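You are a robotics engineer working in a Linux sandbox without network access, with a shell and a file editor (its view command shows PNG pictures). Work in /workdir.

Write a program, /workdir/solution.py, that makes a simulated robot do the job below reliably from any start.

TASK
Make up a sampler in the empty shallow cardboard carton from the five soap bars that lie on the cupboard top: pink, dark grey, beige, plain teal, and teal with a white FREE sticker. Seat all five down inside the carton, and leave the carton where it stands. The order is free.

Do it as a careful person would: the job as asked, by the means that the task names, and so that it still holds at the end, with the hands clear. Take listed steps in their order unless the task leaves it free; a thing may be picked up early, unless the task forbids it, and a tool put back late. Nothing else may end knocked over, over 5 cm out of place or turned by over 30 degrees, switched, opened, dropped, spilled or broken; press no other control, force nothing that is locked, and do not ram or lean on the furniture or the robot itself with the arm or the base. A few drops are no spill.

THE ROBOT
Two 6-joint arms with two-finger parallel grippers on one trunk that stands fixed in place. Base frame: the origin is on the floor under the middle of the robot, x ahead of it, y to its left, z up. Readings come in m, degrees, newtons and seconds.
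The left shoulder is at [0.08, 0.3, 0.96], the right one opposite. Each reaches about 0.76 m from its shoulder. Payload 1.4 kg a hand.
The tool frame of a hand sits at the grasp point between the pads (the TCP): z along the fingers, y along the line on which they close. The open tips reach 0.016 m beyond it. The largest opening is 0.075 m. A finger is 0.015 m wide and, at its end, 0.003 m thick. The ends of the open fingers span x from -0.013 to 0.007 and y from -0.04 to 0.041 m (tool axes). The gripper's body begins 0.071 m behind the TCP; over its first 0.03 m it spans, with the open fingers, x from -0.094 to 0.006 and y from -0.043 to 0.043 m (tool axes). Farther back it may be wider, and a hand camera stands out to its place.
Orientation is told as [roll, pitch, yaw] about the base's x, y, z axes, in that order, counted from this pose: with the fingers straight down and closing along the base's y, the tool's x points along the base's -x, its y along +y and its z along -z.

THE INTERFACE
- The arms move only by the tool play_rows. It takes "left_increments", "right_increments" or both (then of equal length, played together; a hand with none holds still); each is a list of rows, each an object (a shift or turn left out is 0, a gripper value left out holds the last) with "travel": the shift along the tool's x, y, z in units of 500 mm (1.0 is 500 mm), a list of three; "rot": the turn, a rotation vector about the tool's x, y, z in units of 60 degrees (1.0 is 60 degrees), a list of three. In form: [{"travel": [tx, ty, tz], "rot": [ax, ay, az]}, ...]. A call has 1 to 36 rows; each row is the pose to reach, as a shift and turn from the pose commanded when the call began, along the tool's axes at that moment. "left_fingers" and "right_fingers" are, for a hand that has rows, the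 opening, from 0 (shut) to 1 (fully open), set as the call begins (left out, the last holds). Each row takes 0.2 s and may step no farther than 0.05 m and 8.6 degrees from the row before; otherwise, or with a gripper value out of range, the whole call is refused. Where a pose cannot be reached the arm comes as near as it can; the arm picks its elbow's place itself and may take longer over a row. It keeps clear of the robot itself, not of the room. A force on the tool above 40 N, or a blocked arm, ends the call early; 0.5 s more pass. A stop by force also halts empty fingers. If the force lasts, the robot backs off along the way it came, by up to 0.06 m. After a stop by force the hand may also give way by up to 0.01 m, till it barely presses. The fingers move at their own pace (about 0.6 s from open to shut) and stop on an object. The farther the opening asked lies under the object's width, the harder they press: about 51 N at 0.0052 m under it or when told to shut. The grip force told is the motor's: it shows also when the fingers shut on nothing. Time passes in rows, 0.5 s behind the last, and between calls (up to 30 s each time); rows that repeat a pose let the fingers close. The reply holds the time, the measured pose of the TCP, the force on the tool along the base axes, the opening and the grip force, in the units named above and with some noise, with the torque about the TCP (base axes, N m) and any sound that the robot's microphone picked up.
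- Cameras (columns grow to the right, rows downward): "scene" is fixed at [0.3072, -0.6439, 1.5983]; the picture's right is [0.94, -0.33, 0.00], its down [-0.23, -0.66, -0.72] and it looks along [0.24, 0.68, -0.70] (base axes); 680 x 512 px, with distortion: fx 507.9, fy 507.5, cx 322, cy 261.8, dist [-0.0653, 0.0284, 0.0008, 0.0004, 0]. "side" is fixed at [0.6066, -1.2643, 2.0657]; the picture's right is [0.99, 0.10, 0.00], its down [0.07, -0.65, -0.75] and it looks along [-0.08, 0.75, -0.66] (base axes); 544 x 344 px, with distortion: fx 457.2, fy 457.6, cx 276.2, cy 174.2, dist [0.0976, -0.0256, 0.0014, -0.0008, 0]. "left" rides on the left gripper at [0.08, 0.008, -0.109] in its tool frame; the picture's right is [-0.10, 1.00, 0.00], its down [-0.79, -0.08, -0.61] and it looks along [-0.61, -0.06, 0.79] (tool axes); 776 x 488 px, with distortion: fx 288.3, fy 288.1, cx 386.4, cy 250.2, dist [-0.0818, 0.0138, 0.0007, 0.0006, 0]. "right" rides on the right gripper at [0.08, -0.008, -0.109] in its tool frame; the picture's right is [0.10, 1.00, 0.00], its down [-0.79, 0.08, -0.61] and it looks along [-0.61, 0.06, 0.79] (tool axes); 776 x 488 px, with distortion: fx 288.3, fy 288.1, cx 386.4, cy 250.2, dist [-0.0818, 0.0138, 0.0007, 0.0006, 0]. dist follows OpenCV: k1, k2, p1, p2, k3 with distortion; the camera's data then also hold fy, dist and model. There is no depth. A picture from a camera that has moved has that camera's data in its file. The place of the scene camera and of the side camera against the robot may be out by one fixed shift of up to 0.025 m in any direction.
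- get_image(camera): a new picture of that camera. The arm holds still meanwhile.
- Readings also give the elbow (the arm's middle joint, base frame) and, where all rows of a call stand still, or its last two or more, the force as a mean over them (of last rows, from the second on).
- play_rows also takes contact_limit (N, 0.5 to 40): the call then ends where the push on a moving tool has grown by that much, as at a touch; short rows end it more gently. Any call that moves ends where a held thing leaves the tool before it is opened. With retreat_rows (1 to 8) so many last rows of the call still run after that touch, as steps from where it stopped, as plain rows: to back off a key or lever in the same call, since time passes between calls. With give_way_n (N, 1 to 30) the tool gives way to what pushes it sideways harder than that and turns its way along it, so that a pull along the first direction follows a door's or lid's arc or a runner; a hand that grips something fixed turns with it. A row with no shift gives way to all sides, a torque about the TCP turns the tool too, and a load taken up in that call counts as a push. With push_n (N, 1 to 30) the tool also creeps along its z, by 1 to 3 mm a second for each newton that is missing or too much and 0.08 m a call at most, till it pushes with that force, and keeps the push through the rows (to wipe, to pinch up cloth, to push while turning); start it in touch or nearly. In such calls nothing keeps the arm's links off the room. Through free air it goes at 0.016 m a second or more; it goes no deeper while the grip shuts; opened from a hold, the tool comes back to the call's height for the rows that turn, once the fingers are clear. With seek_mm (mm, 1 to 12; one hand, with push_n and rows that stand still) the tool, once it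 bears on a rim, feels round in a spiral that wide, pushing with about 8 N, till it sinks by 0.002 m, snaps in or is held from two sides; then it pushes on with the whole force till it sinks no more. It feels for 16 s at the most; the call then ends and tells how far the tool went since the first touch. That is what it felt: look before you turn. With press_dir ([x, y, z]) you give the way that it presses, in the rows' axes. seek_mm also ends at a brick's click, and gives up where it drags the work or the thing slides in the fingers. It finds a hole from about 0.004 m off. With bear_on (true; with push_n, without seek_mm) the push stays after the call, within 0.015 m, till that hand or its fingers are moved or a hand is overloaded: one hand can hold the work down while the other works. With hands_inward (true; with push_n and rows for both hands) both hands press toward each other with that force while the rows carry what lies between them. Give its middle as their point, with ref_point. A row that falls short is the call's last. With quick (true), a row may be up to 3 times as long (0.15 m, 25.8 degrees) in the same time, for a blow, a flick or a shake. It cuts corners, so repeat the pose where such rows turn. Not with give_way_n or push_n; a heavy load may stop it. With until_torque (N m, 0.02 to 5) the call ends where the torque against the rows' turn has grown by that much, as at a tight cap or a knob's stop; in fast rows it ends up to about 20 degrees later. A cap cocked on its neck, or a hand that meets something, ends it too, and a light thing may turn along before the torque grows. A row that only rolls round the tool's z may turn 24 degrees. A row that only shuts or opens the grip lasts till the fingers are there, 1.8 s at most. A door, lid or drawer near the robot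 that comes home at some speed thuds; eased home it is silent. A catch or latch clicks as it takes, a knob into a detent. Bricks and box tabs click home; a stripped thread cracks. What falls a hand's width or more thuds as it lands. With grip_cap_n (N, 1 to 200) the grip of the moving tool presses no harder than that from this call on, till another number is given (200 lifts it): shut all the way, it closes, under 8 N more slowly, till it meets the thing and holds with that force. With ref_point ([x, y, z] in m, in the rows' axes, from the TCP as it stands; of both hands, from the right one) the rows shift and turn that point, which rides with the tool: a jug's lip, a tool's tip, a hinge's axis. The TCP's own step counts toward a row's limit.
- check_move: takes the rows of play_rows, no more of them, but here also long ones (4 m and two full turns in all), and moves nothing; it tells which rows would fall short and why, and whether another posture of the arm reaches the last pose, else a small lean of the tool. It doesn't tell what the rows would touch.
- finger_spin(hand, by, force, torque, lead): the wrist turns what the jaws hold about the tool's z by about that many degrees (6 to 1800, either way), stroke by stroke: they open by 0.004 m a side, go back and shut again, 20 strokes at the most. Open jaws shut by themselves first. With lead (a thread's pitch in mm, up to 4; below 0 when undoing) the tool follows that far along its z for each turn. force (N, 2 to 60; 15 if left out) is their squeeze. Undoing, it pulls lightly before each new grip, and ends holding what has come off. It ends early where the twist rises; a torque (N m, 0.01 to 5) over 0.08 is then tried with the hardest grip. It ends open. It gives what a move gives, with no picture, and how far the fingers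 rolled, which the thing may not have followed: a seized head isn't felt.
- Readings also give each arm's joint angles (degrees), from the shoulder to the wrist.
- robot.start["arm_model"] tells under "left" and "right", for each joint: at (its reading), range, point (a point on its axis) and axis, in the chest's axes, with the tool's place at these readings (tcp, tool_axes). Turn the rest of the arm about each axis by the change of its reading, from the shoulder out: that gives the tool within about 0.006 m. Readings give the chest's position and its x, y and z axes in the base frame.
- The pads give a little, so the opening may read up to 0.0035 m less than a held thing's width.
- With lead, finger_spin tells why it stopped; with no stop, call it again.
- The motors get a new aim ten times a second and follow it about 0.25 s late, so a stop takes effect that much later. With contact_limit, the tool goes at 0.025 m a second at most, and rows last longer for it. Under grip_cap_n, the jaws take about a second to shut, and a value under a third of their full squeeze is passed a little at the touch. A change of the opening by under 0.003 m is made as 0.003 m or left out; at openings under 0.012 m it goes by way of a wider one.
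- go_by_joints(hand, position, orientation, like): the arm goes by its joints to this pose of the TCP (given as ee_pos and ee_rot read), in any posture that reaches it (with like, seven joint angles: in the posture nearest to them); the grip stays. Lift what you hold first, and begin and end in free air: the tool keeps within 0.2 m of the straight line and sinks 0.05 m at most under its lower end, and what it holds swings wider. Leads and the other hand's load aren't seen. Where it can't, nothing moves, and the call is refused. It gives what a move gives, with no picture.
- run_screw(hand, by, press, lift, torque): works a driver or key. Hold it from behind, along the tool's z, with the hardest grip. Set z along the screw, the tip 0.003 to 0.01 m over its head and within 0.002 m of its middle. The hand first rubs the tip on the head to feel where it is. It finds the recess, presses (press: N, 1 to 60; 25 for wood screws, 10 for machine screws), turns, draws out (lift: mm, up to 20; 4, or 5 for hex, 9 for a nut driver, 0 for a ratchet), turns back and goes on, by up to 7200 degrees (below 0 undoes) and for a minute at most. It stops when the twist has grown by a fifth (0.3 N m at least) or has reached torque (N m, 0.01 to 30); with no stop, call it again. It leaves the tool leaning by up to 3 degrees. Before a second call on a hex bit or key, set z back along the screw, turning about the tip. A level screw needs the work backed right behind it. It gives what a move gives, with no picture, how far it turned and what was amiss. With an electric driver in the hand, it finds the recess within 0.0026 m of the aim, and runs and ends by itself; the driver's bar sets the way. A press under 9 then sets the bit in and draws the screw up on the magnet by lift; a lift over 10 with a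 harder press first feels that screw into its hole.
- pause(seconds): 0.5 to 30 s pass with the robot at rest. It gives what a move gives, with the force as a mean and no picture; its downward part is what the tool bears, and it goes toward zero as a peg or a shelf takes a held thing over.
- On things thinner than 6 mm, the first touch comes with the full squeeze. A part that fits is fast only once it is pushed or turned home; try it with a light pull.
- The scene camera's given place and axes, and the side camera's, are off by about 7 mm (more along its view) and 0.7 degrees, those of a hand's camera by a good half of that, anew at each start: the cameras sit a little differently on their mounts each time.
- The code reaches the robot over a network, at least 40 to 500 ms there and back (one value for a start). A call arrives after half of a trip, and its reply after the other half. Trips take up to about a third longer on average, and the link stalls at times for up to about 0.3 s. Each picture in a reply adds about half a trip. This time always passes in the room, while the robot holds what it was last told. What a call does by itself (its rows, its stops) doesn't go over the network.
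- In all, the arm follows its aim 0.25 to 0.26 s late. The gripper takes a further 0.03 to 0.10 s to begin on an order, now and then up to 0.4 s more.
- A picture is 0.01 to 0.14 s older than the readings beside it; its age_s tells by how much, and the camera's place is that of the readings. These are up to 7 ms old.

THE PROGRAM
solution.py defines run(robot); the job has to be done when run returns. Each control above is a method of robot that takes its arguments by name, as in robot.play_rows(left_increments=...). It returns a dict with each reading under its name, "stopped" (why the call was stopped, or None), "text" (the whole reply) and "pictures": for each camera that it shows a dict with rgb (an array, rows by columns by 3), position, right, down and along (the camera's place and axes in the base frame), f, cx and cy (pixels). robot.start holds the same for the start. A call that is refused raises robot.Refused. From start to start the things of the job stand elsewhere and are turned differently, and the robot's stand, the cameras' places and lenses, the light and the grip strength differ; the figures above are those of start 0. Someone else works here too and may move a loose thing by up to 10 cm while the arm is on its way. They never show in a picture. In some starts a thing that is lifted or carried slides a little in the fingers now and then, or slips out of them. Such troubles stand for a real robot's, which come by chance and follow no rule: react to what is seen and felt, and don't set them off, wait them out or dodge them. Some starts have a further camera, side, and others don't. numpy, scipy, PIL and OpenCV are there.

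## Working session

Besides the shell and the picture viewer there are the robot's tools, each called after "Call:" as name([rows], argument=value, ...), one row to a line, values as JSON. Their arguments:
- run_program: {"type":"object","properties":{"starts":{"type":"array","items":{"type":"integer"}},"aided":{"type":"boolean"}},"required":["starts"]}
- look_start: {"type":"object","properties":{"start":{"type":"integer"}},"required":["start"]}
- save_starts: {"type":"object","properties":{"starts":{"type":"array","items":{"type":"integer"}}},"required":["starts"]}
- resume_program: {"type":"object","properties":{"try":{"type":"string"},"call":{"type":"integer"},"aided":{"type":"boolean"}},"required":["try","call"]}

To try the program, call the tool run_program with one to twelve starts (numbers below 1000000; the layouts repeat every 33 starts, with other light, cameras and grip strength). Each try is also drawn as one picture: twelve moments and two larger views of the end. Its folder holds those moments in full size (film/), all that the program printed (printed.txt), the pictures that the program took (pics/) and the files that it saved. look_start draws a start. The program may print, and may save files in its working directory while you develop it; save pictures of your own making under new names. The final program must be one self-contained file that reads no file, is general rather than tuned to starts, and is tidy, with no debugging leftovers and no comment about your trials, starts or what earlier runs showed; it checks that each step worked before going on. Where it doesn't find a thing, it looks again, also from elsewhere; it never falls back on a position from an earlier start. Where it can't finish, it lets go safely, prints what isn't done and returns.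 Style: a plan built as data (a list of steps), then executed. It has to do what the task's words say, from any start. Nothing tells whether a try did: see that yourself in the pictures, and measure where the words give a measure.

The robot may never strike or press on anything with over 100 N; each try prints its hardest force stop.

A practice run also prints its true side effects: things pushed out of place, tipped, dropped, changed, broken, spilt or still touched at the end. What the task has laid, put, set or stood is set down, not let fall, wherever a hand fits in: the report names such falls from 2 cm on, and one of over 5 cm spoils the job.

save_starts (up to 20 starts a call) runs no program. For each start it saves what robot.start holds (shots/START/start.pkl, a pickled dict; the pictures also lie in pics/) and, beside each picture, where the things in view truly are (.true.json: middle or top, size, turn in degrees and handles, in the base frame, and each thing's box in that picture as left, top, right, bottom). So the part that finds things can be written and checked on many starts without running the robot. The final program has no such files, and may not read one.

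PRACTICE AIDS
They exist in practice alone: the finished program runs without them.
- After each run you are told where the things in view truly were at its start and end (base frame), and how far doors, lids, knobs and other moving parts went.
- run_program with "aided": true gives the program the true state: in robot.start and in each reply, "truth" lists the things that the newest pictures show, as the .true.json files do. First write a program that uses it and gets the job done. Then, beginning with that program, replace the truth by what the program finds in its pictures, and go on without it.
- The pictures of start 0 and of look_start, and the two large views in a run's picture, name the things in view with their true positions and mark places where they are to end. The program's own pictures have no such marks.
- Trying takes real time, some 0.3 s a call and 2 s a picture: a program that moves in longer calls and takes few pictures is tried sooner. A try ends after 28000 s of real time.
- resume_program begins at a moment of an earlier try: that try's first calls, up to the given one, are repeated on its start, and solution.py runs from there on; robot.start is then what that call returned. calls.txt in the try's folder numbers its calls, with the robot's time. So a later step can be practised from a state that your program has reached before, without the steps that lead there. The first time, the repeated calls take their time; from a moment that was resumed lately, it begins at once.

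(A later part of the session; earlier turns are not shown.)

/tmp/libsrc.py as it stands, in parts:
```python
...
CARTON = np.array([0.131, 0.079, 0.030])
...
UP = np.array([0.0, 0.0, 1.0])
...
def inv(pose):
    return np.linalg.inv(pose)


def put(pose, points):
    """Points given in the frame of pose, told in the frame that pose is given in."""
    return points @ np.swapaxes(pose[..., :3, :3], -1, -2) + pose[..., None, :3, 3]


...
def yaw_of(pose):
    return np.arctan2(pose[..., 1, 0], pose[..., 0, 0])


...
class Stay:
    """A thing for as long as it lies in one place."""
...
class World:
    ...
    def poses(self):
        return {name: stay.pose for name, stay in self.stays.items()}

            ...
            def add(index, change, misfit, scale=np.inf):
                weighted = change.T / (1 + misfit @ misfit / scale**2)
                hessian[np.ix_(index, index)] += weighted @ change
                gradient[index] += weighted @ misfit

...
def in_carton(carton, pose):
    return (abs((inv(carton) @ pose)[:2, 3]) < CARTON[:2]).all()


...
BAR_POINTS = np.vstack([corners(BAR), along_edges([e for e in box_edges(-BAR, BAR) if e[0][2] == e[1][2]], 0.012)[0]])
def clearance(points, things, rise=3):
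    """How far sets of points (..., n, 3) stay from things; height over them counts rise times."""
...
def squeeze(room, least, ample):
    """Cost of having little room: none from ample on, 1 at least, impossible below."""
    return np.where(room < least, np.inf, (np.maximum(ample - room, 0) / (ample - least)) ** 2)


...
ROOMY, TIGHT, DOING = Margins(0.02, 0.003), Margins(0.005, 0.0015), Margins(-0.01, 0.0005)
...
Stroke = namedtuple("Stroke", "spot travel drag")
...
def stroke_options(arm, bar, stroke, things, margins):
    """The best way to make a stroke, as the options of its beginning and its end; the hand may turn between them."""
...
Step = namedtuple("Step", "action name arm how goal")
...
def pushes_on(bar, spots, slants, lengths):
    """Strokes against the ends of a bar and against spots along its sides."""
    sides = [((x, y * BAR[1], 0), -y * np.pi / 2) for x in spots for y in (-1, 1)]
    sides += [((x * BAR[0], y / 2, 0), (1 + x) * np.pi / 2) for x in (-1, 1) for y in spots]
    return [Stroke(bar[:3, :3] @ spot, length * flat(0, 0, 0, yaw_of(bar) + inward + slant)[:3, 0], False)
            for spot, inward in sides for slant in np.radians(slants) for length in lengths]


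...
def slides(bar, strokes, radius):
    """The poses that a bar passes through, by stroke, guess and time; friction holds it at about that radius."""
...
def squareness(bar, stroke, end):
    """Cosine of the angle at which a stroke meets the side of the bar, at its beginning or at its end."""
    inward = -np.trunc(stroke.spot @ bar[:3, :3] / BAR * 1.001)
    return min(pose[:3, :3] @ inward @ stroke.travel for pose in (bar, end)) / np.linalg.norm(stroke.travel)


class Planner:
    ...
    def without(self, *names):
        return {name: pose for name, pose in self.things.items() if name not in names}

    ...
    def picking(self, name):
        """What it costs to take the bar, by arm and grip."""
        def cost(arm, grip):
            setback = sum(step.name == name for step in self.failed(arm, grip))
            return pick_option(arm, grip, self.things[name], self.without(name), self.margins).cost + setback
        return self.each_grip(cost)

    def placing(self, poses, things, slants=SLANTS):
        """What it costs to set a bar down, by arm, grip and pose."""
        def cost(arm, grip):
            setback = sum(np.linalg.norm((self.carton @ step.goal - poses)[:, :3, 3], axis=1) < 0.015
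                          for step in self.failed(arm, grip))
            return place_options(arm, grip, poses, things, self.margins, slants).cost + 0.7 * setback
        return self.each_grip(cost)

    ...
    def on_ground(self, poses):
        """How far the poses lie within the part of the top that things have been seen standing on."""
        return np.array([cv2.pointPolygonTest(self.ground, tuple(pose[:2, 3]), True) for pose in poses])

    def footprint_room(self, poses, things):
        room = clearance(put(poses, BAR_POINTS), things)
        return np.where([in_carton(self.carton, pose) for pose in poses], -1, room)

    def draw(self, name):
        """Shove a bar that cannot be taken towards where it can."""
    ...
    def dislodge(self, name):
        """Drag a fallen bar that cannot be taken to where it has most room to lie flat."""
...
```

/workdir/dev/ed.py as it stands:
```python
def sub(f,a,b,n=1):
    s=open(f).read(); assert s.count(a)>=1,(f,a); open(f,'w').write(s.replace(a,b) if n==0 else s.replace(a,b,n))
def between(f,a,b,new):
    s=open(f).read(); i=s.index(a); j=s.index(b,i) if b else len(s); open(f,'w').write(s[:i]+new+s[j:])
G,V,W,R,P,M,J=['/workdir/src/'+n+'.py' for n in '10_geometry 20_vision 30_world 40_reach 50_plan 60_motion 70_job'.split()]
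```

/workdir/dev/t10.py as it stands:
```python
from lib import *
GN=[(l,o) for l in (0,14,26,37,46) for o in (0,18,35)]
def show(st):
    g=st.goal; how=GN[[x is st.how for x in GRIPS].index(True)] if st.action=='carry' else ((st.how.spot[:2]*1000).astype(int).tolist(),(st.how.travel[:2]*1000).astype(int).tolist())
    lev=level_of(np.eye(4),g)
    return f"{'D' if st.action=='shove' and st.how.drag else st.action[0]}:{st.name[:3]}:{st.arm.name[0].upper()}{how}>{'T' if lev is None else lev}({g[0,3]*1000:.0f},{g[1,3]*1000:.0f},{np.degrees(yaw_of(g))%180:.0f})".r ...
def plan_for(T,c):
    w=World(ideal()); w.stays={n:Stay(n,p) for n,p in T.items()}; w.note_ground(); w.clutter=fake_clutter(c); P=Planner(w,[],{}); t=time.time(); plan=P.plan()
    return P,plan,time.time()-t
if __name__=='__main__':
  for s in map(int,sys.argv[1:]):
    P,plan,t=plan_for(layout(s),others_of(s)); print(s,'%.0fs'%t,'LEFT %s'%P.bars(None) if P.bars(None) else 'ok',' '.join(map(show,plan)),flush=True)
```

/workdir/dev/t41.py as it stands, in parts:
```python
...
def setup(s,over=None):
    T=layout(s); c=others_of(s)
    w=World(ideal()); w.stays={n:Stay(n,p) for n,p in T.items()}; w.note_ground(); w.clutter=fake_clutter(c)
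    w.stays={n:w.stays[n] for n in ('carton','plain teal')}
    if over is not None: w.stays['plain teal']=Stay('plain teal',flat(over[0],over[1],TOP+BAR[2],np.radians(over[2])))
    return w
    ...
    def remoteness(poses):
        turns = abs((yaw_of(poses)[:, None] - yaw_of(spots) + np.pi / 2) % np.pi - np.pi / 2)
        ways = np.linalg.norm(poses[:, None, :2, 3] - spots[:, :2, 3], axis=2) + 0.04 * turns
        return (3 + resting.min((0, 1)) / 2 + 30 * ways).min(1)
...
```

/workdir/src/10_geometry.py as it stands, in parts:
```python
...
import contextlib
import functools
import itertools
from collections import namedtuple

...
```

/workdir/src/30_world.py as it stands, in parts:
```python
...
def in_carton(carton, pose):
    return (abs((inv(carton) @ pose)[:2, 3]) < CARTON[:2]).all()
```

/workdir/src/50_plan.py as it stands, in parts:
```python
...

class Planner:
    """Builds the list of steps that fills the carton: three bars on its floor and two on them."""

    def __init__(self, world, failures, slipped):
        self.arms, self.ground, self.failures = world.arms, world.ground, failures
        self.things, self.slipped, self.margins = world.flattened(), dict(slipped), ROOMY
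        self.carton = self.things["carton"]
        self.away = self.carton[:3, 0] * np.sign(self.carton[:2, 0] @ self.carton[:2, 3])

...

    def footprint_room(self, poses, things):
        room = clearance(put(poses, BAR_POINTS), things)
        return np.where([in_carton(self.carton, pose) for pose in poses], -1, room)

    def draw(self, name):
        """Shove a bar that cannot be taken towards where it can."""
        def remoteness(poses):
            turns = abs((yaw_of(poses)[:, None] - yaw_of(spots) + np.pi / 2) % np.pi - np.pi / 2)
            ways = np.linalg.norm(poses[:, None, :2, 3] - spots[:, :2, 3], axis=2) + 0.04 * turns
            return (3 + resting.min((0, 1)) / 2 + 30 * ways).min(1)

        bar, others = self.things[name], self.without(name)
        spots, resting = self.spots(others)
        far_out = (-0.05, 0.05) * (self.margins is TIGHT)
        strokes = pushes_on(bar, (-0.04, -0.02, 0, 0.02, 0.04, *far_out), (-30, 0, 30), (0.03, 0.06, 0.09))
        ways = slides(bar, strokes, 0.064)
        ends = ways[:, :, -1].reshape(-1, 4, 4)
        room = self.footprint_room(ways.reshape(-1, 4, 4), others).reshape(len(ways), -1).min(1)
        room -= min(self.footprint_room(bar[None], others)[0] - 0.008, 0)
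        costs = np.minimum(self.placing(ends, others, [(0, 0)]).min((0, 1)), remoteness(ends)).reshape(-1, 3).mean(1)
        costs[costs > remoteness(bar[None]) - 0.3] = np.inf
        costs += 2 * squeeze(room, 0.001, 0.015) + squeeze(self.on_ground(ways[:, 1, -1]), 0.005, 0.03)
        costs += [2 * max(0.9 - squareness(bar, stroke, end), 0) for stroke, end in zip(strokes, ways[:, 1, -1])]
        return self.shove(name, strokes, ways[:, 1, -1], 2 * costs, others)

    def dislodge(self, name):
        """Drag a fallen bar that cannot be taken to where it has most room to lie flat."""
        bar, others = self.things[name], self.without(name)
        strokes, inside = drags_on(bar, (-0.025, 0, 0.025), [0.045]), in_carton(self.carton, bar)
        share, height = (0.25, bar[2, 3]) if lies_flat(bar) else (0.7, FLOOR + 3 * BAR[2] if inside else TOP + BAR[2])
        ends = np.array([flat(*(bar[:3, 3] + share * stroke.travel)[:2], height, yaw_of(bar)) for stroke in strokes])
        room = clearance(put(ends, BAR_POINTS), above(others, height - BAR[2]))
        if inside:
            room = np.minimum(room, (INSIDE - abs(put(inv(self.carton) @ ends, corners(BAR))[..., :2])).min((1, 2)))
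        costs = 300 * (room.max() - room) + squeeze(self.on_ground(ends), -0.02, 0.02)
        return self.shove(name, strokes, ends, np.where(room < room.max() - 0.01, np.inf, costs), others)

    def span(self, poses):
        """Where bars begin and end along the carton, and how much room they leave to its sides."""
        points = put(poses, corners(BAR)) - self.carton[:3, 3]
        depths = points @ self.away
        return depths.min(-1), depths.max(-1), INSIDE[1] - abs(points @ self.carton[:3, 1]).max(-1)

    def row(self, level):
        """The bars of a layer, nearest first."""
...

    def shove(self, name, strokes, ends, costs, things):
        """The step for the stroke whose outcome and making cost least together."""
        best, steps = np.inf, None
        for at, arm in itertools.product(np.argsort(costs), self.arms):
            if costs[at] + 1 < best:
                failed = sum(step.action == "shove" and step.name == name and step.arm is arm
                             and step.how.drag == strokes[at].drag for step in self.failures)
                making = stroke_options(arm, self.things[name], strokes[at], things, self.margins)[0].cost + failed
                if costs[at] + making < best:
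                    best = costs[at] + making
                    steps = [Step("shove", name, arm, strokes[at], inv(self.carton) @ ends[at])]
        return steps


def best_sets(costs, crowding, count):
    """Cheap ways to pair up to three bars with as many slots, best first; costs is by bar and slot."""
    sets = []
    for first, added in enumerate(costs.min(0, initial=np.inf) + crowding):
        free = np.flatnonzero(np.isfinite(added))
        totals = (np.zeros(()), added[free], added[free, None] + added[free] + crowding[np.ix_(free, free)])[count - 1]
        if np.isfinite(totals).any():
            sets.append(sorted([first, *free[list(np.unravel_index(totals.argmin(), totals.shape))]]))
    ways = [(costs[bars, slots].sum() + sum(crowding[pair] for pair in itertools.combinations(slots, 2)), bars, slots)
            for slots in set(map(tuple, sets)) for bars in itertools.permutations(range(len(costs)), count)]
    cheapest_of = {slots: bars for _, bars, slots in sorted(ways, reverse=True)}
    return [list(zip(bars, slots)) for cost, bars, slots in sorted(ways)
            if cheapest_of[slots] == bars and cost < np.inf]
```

```bash
cd /workdir && cat dev/dragx.py; echo ------; cat dev/dragy.py; echo -----; cat dev/dragz.py; for r in 012_start1 013_start1 014_start1; do echo == $r; cat runs/$r/printed.txt | cut -c1-260; done; grep -A12 -E 'STEP.*D:' runs/025_start34/log.txt runs/028_start24/log.txt -h | cut -c1-200 | head -70
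```

```text
def run(robot):
    robot=Spy(robot); job=Job(robot); job.survey(); D=job.drive
    tips=hand_points(0.0); tips=tips[tips[:,2]>-.05]
    trials=[(0,0,5),(35,0,5),(45,90,5),(35,0,10),(50,-60,8),(20,0,3),(35,0,2),(45,45,5)]; k=0
    for name in list(NAMES)*2:
        if k>=len(trials): break
        lean,roll,N=trials[k]
        try:
            T=job.world.flattened(); bar=T[name]; arm=job.world.arms[int(bar[1,3]<0)]
            job.go(arm,next(vantages(arm,bar[:3,3]))); job.find(arm,name); bar=job.things[name]; others=job.others(name)
            best=None
            for sx in (-.03,.03):
              for ang in range(0,360,30):
                spot=bar[:3,:3]@(sx,0,BAR[2]); tr=.05*flat(0,0,0,np.radians(ang))[:3,0]
                way=slides(bar,Stroke((spot*(1,1,0))[None],tr[None]),.064)[0,1]
                room=clearance(put(way,BAR_POINTS),others).min()
                if tr@spot<0.0005 or cv2.pointPolygonTest(job.world.ground,tuple(way[-1,:2,3]),True)<0.0: continue
                c=bar[:3,3]+spot; t=hand_pose(c,bearing(arm,c),np.radians(lean))@rigid(np.radians(roll)*UP)
                p=put(t,tips); low=p[p[:,2]<p[:,2].min()+.002].mean(0); t=shifted(t,np.r_[(c-low)[:2],c[2]-p[:,2].min()+.003])
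                o=rate(arm,np.array([t,shifted(t,tr)]),hand_points(0.0),others,Margins(.02,.006,.02,1))
                cost=o.cost.max()+squeeze(room,.005,.03)
                if np.isfinite(cost) and (best is None or cost<best[0]): best=(cost,o,spot,tr,way[-1])
            if best is None: say('skip',name,trials[k]); continue
            _,o,spot,tr,pred=best; k+=1; begin,end=[Option(*(c[i] for c in o)) for i in (0,1)]
            D.fingers(arm,0,1); job.over(arm,begin); job.down(arm,begin,(.3,.6,.85,1))
            r0=arm.reading(D.reply); t0=D.tool(arm); r1=arm.frames(arm.joints_for(end.tool))[-1]
            D.play(arm,[r0]*8+list(blend(r0,r1,np.arange(1,11)/10)),push_n=N,press_dir=(r0[:3,:3].T@-UP).tolist())
            say('DRAG',name,'lean',lean,'roll',roll,'N',N,'spot',spot*1000,'travel',tr*1000,'tool moved',(D.tool(arm)-t0)[:3,3]*1000,'F',np.array(D.reply[arm.name+'_force']),D.reply['text'][:150].replace('\n',' '))
            job.up(arm,end); D.fingers(arm,OPEN,1); job.world.stays[name]=Stay(name,pred)
            job.go(arm,next(vantages(arm,pred[:3,3]))); job.find(arm,name); now=aligned(job.things[name],bar)
            say('   RESULT moved',(now-bar)[:3,3]*1000,'turn %.0f'%np.degrees(yaw_of(inv(bar)@now)),'pred',(pred-bar)[:3,3]*1000,'%.0f'%np.degrees(yaw_of(inv(bar)@pred)),'spot moved',(put(now@inv(bar),(bar[:3,3]+spot)[None])[0]-bar[:3,3]-spot)*1000)
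        except Trouble as e: say('trouble',e); job.let_go()
------
def run(robot):
    robot=Spy(robot); job=Job(robot); job.survey(); D=job.drive
    P=Planner(job.world,[],{}); loose=P.loose(); pick={n:P.picking(n) for n in loose}
    slot=P.carton@flat(0,0,WALL+BAR[2]-CARTON[2],np.pi/2)
    name=min(loose,key=lambda n:(pick[n]+P.placing(slot[None],P.without(n))[...,0]).min())
    for st in P.move(name,pick[name],slot): job.do(st)
    def truth(arm):
        r=robot.get_image(camera=arm.name); b=[t for t in r['truth'] if 'bar' in t['name'] and t['centre'][2]>.872]; c=[t for t in r['truth'] if 'carton' in t['name']]
        return [np.array(x[0]['centre'])*1000 if x else np.zeros(3) for x in (b,c)]
    tips=hand_points(0.0); tips=tips[tips[:,2]>.01]
    trials=[(0,0,2,45),(30,0,2,45),(15,0,6,45),(30,0,-4,45),(30,0,1,45),(45,0,2,45),(0,0,-7,45),(30,20,2,45),(15,0,10,55),(30,0,-7,45)]
    for k,(lean,roll,N,L) in enumerate(trials):
        try:
            T=job.world.flattened(); bar=T[name]; C=T['carton']; best=None
            job.find(job.world.arms[k%2],name,'carton',from_here=False); t0=truth(job.world.arms[k%2]); T=job.world.flattened(); bar=T[name]; C=T['carton']; others={n:p for n,p in T.items() if n!=name}
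            tr=-np.sign((inv(C)@bar)[0,3])*C[:3,0]*L/1000
            for arm in job.world.arms[::1-2*(k%2)]:
              for hd in (0,-15,15,-30,30):
                c=bar[:3,3]+BAR[2]*UP; t=hand_pose(c,bearing(arm,c)+np.radians(hd),np.radians(lean))@rigid(np.radians(roll)*UP)
                p=put(t,tips); t=shifted(t,c-p[p[:,2].argmin()]+.003*UP)
                o=rate(arm,np.array([t,shifted(t,tr)]),hand_points(0.0),others,Margins(.02,.006,.02,1))
                cost=o.cost.max()+abs(hd)/50
                if np.isfinite(cost) and (best is None or cost<best[0]): best=(cost,o,arm)
            if best is None: say('skip',trials[k]); continue
            _,o,arm=best; begin,end=[Option(*(c[i] for c in o)) for i in (0,1)]
            job.go(arm,begin.over); D.fingers(arm,0,1); job.over(arm,begin); job.down(arm,begin,(.3,.6,.85,1))
            r0=arm.reading(D.reply); p0=D.tool(arm); r1=arm.frames(arm.joints_for(end.tool))[-1]
            if N>0: D.play(arm,[r0]*8+list(blend(r0,r1,np.arange(1,17)/16)),push_n=N,press_dir=(-r0[2,:3]).tolist())
            else:
                dn=(N-3)*UP/1000; D.play(arm,[shifted(r0,dn)]*3+list(shifted(blend(r0,r1,np.arange(1,17)/16),dn)))
            F=np.array(D.reply[arm.name+'_force']); mv=(D.tool(arm)-p0)[:3,3]*1000
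            job.rise(arm); D.fingers(arm,OPEN,1); job.world.stays[name]=Stay(name,shifted(bar,tr/2))
            job.find(arm,name,'carton',from_here=False); t1=truth(arm)
            say('DRAG',arm.name,trials[k],'travel',tr*1000,'tool',mv,'F',F,'bar',t1[0]-t0[0],'carton',t1[1]-t0[1])
        except Trouble as e: say('trouble',e); job.let_go(); job.survey()
-----
def run(robot):
    robot=Spy(robot); job=Job(robot); job.survey(); D=job.drive
    def truth(arm,near):
        r=robot.get_image(camera=arm.name); b=[np.r_[np.array(t['centre'])*1000,t['yaw']] for t in r['truth'] if 'bar' in t['name']]
        return min(b,key=lambda c:np.linalg.norm(c[:3]-near*1000))
    tips=hand_points(0.0); tips=tips[tips[:,2]>-.03]
    trials=[(50,0,2,180),(42,0,2,180),(56,0,2,180),(50,0,7,180),(42,0,2,90),(50,0,7,90),(35,0,2,90),(50,0,-6,180),(50,15,2,180),(42,0,7,180),(20,0,2,90),(56,0,7,180)]; k=0
    for name in list(NAMES)*5:
        if k>=len(trials): break
        lean,roll,N,ang=trials[k]
        try:
            T=job.world.flattened(); bar=T[name]; arm=job.world.arms[int(bar[1,3]<0)]; others={n:p for n,p in T.items() if n!=name}; best=None
            for sg in (1,-1):
                c=bar[:3,3]+BAR[2]*UP; tr=.06*flat(0,0,0,bearing(arm,c)+sg*np.radians(ang))[:3,0]
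                room=clearance(put(shifted(bar,tr),BAR_POINTS),others)
                if cv2.pointPolygonTest(job.world.ground,tuple((c+tr)[:2]),True)<0.0: continue
                t=hand_pose(c,bearing(arm,c),np.radians(lean))@rigid(np.radians(roll)*UP); p=put(t,tips); t=shifted(t,c-p[p[:,2].argmin()]+.003*UP)
                o=rate(arm,np.array([t,shifted(t,tr)]),hand_points(0.0),others,Margins(.02,.006,.02,1)); cost=o.cost.max()+squeeze(room,.002,.03)
                if np.isfinite(cost) and (best is None or cost<best[0]): best=(cost,o,tr)
            if best is None: continue
            k+=1; _,o,tr=best; begin,end=[Option(*(c[i] for c in o)) for i in (0,1)]
            job.find(arm,name,from_here=False); t0=truth(arm,bar[:3,3])
            job.go(arm,begin.over); D.fingers(arm,0,1); job.over(arm,begin); job.down(arm,begin,(.3,.6,.85,1))
            r0=arm.reading(D.reply); p0=D.tool(arm); r1=arm.frames(arm.joints_for(end.tool))[-1]
            if N>0: D.play(arm,[r0]*8+list(blend(r0,r1,np.arange(1,17)/16)),push_n=N,press_dir=(-r0[2,:3]).tolist())
            else:
                dn=(N-3)*UP/1000; D.play(arm,[shifted(r0,dn)]*3+list(shifted(blend(r0,r1,np.arange(1,17)/16),dn)))
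            F=np.array(D.reply[arm.name+'_force']); mv=(D.tool(arm)-p0)[:3,3]*1000
            job.rise(arm); D.fingers(arm,OPEN,1); job.world.stays[name]=Stay(name,shifted(bar,tr/2))
            job.find(arm,name,from_here=False); t1=truth(arm,job.things[name][:3,3])
            say('DRAG',name,arm.name,trials[k-1],'at',t0,'travel',tr*1000,'tool',mv,'F',F,'bar',t1-t0)
        except Trouble as e: say('trouble',e); job.let_go(); job.survey()
== 012_start1
Traceback (most recent call last):
  File "solution.py", line 1571, in run
    job.pick(R, "stickered teal", GRIPS[0])
    ~~~~~~~~^^^^^^^^^^^^^^^^^^^^^^^^^^^^^^^
  File "solution.py", line 1436, in pick
    self.over(arm, aim())
                   ~~~^^
  File "solution.py", line 1434, in aim
    return feasible(pick_option(arm, grip, self.things[name], self.others(name), DOING), f"take the {name} bar")
  File "solution.py", line 1315, in feasible
    raise Outdated(f"there is no way to {what}")
<run_path>.Outdated: there is no way to take the stickered teal bar
== 013_start1
Traceback (most recent call last):
  File "solution.py", line 1567, in run
    job = Job(robot)
  File "solution.py", line 1324, in __init__
    self.world = World([Arm(name, robot.start) for name in ("left", "right")])
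                        ~~~^^^^^^^^^^^^^^^^^^^
  File "solution.py", line 124, in __init__
    self.mount = inv(self.reading(start)) @ camera_pose(start["pictures"][name])
                                                        ~~~~~~~~~~~~~~~~~^^^^^^
KeyError: 'left'
== 014_start1
Traceback (most recent call last):
  File "solution.py", line 1571, in run
    job.pick(R, "stickered teal", GRIPS[6])
    ~~~~~~~~^^^^^^^^^^^^^^^^^^^^^^^^^^^^^^^
  File "solution.py", line 1439, in pick
    bar, option = self.things[name], aim()
                                     ~~~^^
  File "solution.py", line 1434, in aim
    return feasible(pick_option(arm, grip, self.things[name], self.others(name), DOING), f"take the {name} bar")
  File "solution.py", line 1315, in feasible
    raise Outdated(f"there is no way to {what}")
<run_path>.Outdated: there is no way to take the stickered teal bar
STEP #102 t=251 D:pla:L([0,0],[-21,-12])>0(4,-4,89)
  look #105 t0.8 b1.3 c0.6 s0.8 d0.7 wob 1.3
  look #109 t1.3 b1.3 c1.2 s3.1 wob 1.7
  down #115 cost 0.6 lean 30 slack 0.35 -2,-1,-6 1,0,3 0,-1,1 0,2,-1 1,0,3 0,-1,2 F [ 0.7 -1.1  0.8]
  look #121 b1.3 c1.0 s0.8 d0.7 t+ wob 1.4
  TROUBLE #121 Outdated the plain teal bar did not slide w 0.0751
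PLAN #123 0s D:pla:L([0,0],[-21,-12])>0(1,-3,89)
STEP #123 t=297 D:pla:L([0,0],[-21,-12])>0(1,-3,89)
  look #125 t0.3 b1.2 c0.4 s0.5 d0.6 wob 0.9
  look #129 t1.1 b1.2 c0.7 s1.7 wob 1.2
  down #135 cost 0.6 lean 30 slack 0.24 1,0,-2 -2,1,-3 1,-1,2 3,0,4 -1,0,-3 -1,-1,-2 F [-1.3  1.2 -1.4]
  look #142 b1.1 c0.8 s0.5 d0.8 t+ wob 1.2
  TROUBLE #142 Outdated the plain teal bar did not slide w 0.0745
PLAN #144 0s D:pla:R([0,0],[-21,-12])>0(0,-3,88)
STEP #144 t=326 D:pla:R([0,0],[-21,-12])>0(0,-3,88)
  look #146 t1.4 b1.2 c1.4 p1.4 wob 1.7
  look #150 t1.8 c1.8 b1.6 wob 2.2
  down #154 cost 1.8 lean 47 slack -0.00 0,1,-2 -1,0,1 1,0,0 0,1,0 F [4.  2.8 1.7]
  look #160 b1.2 c1.2 p1.5 t+ wob 1.8
  TROUBLE #160 Outdated the plain teal bar did not slide w 0.0751
PLAN #162 7s c:pin:L(37,0)>0(-67,0,75) c:dar:R(46,18)>1(34,0,60) c:sti:R(46,0)>1(-60,0,60)
STEP #162 t=358 c:pin:L(37,0)>0(-67,0,75)
  look #165 t1.1 b3.9 c2.0 p1.1 wob 2.6
  look #168 c1.4 p2.0 wob 2.4
  down #173 cost 0.0 lean 37 slack 0.99 0,0,-1 0,0,1 1,0,-1 -1,-1,-2 1,0,0 F [ 1.4 -0.3 -1.2]
  up w 0.0605 -4,0,-5 -2,0,-1 1,0,-1 
  look #180 b2.0 c3.8 wob 3.3 held [-0.8 -1.1  0.1] [ 0.3 -0.3 -0.6]
--
STEP #175 t=350 D:pla:L([0,0],[0,80])>T(191,-164,156)
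  look #177 t1.7 c1.9 p3.8 wob 2.9
  look #181 t2.0 wob 2.9
  down #187 cost 2.0 lean 50 slack 0.07 2,0,5 -1,0,4 1,1,3 0,-1,7 1,0,-2 -1,1,-1 F [-9.4  2.9 -1.9]
  look #193 c1.3 t+ wob 0.8
  TROUBLE #193 Outdated the plain teal bar did not slide w 0.0748
PLAN #195 4s D:pla:L([0,0],[0,80])>T(187,-162,156)
STEP #195 t=384 D:pla:L([0,0],[0,80])>T(187,-162,156)
  look #197 t0.8 c0.8 b2.2 d1.5 p3.4 wob 1.1
  look #201 c4.3 t3.2 wob 4.5
  down #205 cost 2.1 lean 50 slack 0.05 3,0,-5 -2,1,-6 2,-1,15 0,-1,-1 F [-5.5  2.1 -0.1]
  look #211  wob 0.0
  look #213 c1.9 t+ wob 2.3
  TROUBLE #213 Outdated the plain teal bar did not slide w 0.0745
PLAN #215 5s s:pla:L([43,24],[-36,47])>T(156,-139,3)
STEP #215 t=421 s:pla:L([43,24],[-36,47])>T(156,-139,3)
  look #217 t1.1 c0.9 b1.9 d1.3 p3.0 wob 0.8
  look #221 t2.4 wob 2.2
  down #227 cost 5.3 lean 56 slack -0.02 0,0,-1 -1,1,-1 1,-2,-1 1,1,5 0,-1,1 -1,1,-2 F [-10.2   2.6   0.9]
  up w 0.0000 -5,5,-11 -1,-2,11 1,-1,-14 -3,1,-4 | stroke 1,0,0 2,-1,4 2,-2,5 2,-1,4
```

```bash
cd /workdir/dev && cat > e6.py <<'E'
from ed import *
between(P,'    def draw(self, name):','    def dislodge(self, name):','''    def draw(self, name):
        """Shove a bar that cannot be taken: the first of a series of strokes that brings it to where it can."""
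        others, order = self.without(name), itertools.count()
        spots, resting = self.spots(others)
        queue, reached, nearest = [], set(), (remoteness(self.things[name][None], spots, resting)[0] - 0.3, None)

        def branch(bar, spent, steps):
            strokes, ends, risks = self.open_strokes(bar, others)
            taking = self.placing(ends.reshape(-1, 4, 4), others, [(0, 0)]).min((0, 1))
            ahead = np.minimum(taking, remoteness(ends.reshape(-1, 4, 4), spots, resting)).reshape(-1, 3).mean(1)
            for stroke, end, risk, left, taken in zip(strokes, ends[:, 1], risks, ahead, taking[1::3]):
                way = Way(spent + 1 + risk, left, np.isfinite(taken), bar, stroke, end, steps, False)
                heapq.heappush(queue, (way.spent + 2 * way.left + 1, next(order), way))

        branch(self.things[name], 0, None)
        while queue and len(reached) < 40:
            way = heapq.heappop(queue)[2]
            cell = tuple(np.round(np.r_[way.end[:2, 3] / 0.01, yaw_of(way.end) / 0.15]))
            if cell in reached:
                continue
            if not way.checked:
                making, arm = self.making(name, way.bar, way.stroke, others)
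                steps = way.steps or [Step("shove", name, arm, way.stroke, inv(self.carton) @ way.end)]
                way = way._replace(spent=way.spent + making / 2, steps=steps, checked=True)
                if np.isfinite(making):
                    heapq.heappush(queue, (way.spent + 2 * way.left, next(order), way))
            elif way.arrived:
                return way.steps
            else:
                reached.add(cell)
                nearest = min(nearest, (way.left, way.steps), key=lambda pair: pair[0])
                branch(way.end, way.spent, way.steps)
        return nearest[1]

    def open_strokes(self, bar, things):
        """The strokes for which a bar on the top has room, three guesses of where each leaves it, and their risks."""
        far_out = (-0.05, 0.05) * (self.margins is TIGHT)
        strokes = pushes_on(bar, (-0.04, -0.02, 0, 0.02, 0.04, *far_out), (-30, 0, 30), (0.03, 0.06, 0.09))
        ways = slides(bar, strokes, 0.064)
        room = self.footprint_room(ways, things).min((1, 2)) - min(self.footprint_room(bar, things) - 0.008, 0)
        risks = 2 * squeeze(room, 0.001, 0.015) + squeeze(self.on_ground(ways[:, 1, -1]), 0.005, 0.03)
        risks += [2 * max(0.9 - squareness(bar, stroke, end), 0) for stroke, end in zip(strokes, ways[:, 1, -1])]
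        some = np.flatnonzero(np.isfinite(risks))
        return [strokes[at] for at in some], ways[some, :, -1], risks[some]

''')
between(P,'    def footprint_room(','    def draw(','''    def footprint_room(self, poses, things):
        return np.where(in_carton(self.carton, poses), -1, clearance(put(poses, BAR_POINTS), things))

''')
between(P,'    def shove(self, name, strokes','def best_sets','''    def making(self, name, bar, stroke, things):
        """What it costs to make a stroke, and the arm for it."""
        def cost(arm):
            failed = sum(step.action == "shove" and step.name == name and step.arm is arm
                         and step.how.drag == stroke.drag for step in self.failures)
            return stroke_options(arm, bar, stroke, things, self.margins)[0].cost + failed
        return min(((cost(arm), arm) for arm in self.arms), key=lambda pair: pair[0])

    def shove(self, name, strokes, ends, costs, things):
        """The step for the stroke whose outcome and making cost least together."""
        best, steps = np.inf, None
        for at in np.argsort(costs):
            if costs[at] + 1 < best:
                making, arm = self.making(name, self.things[name], strokes[at], things)
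                if costs[at] + making < best:
                    best = costs[at] + making
                    steps = [Step("shove", name, arm, strokes[at], inv(self.carton) @ ends[at])]
        return steps


''')
sub(P,'''class Planner:''','''def remoteness(poses, spots, resting):
    """A guess of what it costs to shove a bar from these poses to a spot where it can be taken."""
    turns = abs((yaw_of(poses)[:, None] - yaw_of(spots) + np.pi / 2) % np.pi - np.pi / 2)
    ways = np.linalg.norm(poses[:, None, :2, 3] - spots[:, :2, 3], axis=2) + 0.04 * turns
    return (3 + resting.min((0, 1)) / 2 + 30 * ways).min(1)


Way = namedtuple("Way", "spent left arrived bar stroke end steps checked")


class Planner:''')
sub(W,'''    return (abs((inv(carton) @ pose)[:2, 3]) < CARTON[:2]).all()''','''    return (abs((inv(carton) @ pose)[..., :2, 3]) < CARTON[:2]).all(-1)''')
sub(G,'import functools\n','import functools\nimport heapq\n')
E
python3 e6.py && grep -n 'in_carton' ../src/*.py | cut -c1-160; cat > t43.py <<'E'
from t41 import *
import collections
CNT=collections.Counter(); _os=Planner.open_strokes; _mk=Planner.making
def os_(s,*a): CNT['exp']+=1; return _os(s,*a)
def mk(s,*a): CNT['mk']+=1; return _mk(s,*a)
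Planner.open_strokes=os_; Planner.making=mk
def ppp(p): return '(%.0f,%.0f|%.0f)'%(*p[:2,3]*1000,np.degrees(yaw_of(p))%180)
def walk(w,rng=None,verbose=True,name='plain teal'):
    bar=w.stays[name].pose; t0=time.time(); log=[ppp(bar)]
    for k in range(10):
        w.stays[name]=Stay(name,bar); P=Planner(w,[],{}); st=None
        for P.margins in (ROOMY,TIGHT):
            pk=P.picking(name).min()
            if np.isfinite(pk): return True,k,time.time()-t0,log+['pick %.1f%s'%(pk,'!'*(P.margins is TIGHT))]
            CNT.clear(); t=time.time(); st=P.draw(name)
            if verbose: print('   ',ppp(bar),'TIGHT' if P.margins is TIGHT else 'ROOMY',dict(CNT),'%.0fs'%(time.time()-t),st and show(st[0]),flush=True)
            if st: break
        if not st: break
        st=st[0]; mkc=_mk(P,name,bar,st.how,P.without(name))[0]
        if rng is None: bar=P.carton@st.goal
        else:
            d=np.cross(UP,st.how.travel)/np.linalg.norm(st.how.travel); tr=st.how.travel*(1+rng.normal(-.003,.002)/np.linalg.norm(st.how.travel))+d*rng.normal(0,.002)
            bar=slides(bar,[Stroke(st.how.spot+d*rng.normal(0,.002),tr,False)],.064*np.exp(rng.normal(0,.2)))[0,1,-1]
        log.append('%s%.1f>%s r%.0f'%('!'*(P.margins is TIGHT),mkc,ppp(bar),1000*P.footprint_room(bar,P.without(name))))
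    return False,k,time.time()-t0,log
if __name__=='__main__':
  for s,over in ((29,None),(31,None),(31,(.71,.072,129))):
    print(s,over); print(walk(setup(s,over)),flush=True)
E
time timeout 560 python3 t43.py
```

```text
../src/30_world.py:77:        if stay.name != "carton" and "carton" in self.stays and in_carton(self.stays["carton"].pose, stay.pose):
../src/30_world.py:153:                if name != "carton" and carton is not None and in_carton(carton, pose)}
../src/30_world.py:170:                if fit.name not in packed or in_carton(carton.pose, fit.pose):
../src/30_world.py:290:def in_carton(carton, pose):
../src/50_plan.py:125:                if lies_flat(self.things[name]) and not in_carton(self.carton, self.things[name])]
../src/50_plan.py:260:        return np.where(in_carton(self.carton, poses), -1, clearance(put(poses, BAR_POINTS), things))
../src/50_plan.py:310:        strokes, inside = drags_on(bar, (-0.025, 0, 0.025), [0.045]), in_carton(self.carton, bar)
../src/70_job.py:215:            if in_carton(np.eye(4), goal):
../src/70_job.py:251:        planned, names = self.things[name], [name, "carton"][:1 + in_carton(np.eye(4), step.goal)]
../src/70_job.py:254:        row = self.world.packed() if in_carton(self.things["carton"], bar) and not stroke.drag else [name]
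29 None
    (713,128|16) ROOMY {'exp': 41, 'mk': 1192} 77s None
    (713,128|16) TIGHT {'exp': 2, 'mk': 36} 3s s:pla:L([-30,-40],[14,58])>T(-169,185,94)
(True, 1, 79.85175967216492, ['(713,128|16)', '!7.4>(735,179|4) r48', 'pick 0.8'])
31 None
    (723,79|113) ROOMY {'exp': 8, 'mk': 229} 4s s:pla:L([-43,24],[18,23])>T(138,-169,10)
    (734,94|100) ROOMY {'exp': 1, 'mk': 2} 0s s:pla:L([23,44],[-84,30])>T(164,-117,48)
(True, 2, 5.002707242965698, ['(723,79|113)', '1.5>(734,94|100) r50', '6.2>(682,120|138) r18', 'pick 0.4'])
31 (0.71, 0.072, 129)
    (710,72|129) ROOMY {'exp': 41, 'mk': 1357} 35s None
    (710,72|129) TIGHT {'exp': 41, 'mk': 1549} 33s None
(False, 0, 68.06017923355103, ['(710,72|129)'])
real	2m33.497s
user	4m26.611s
sys	0m11.719s
```

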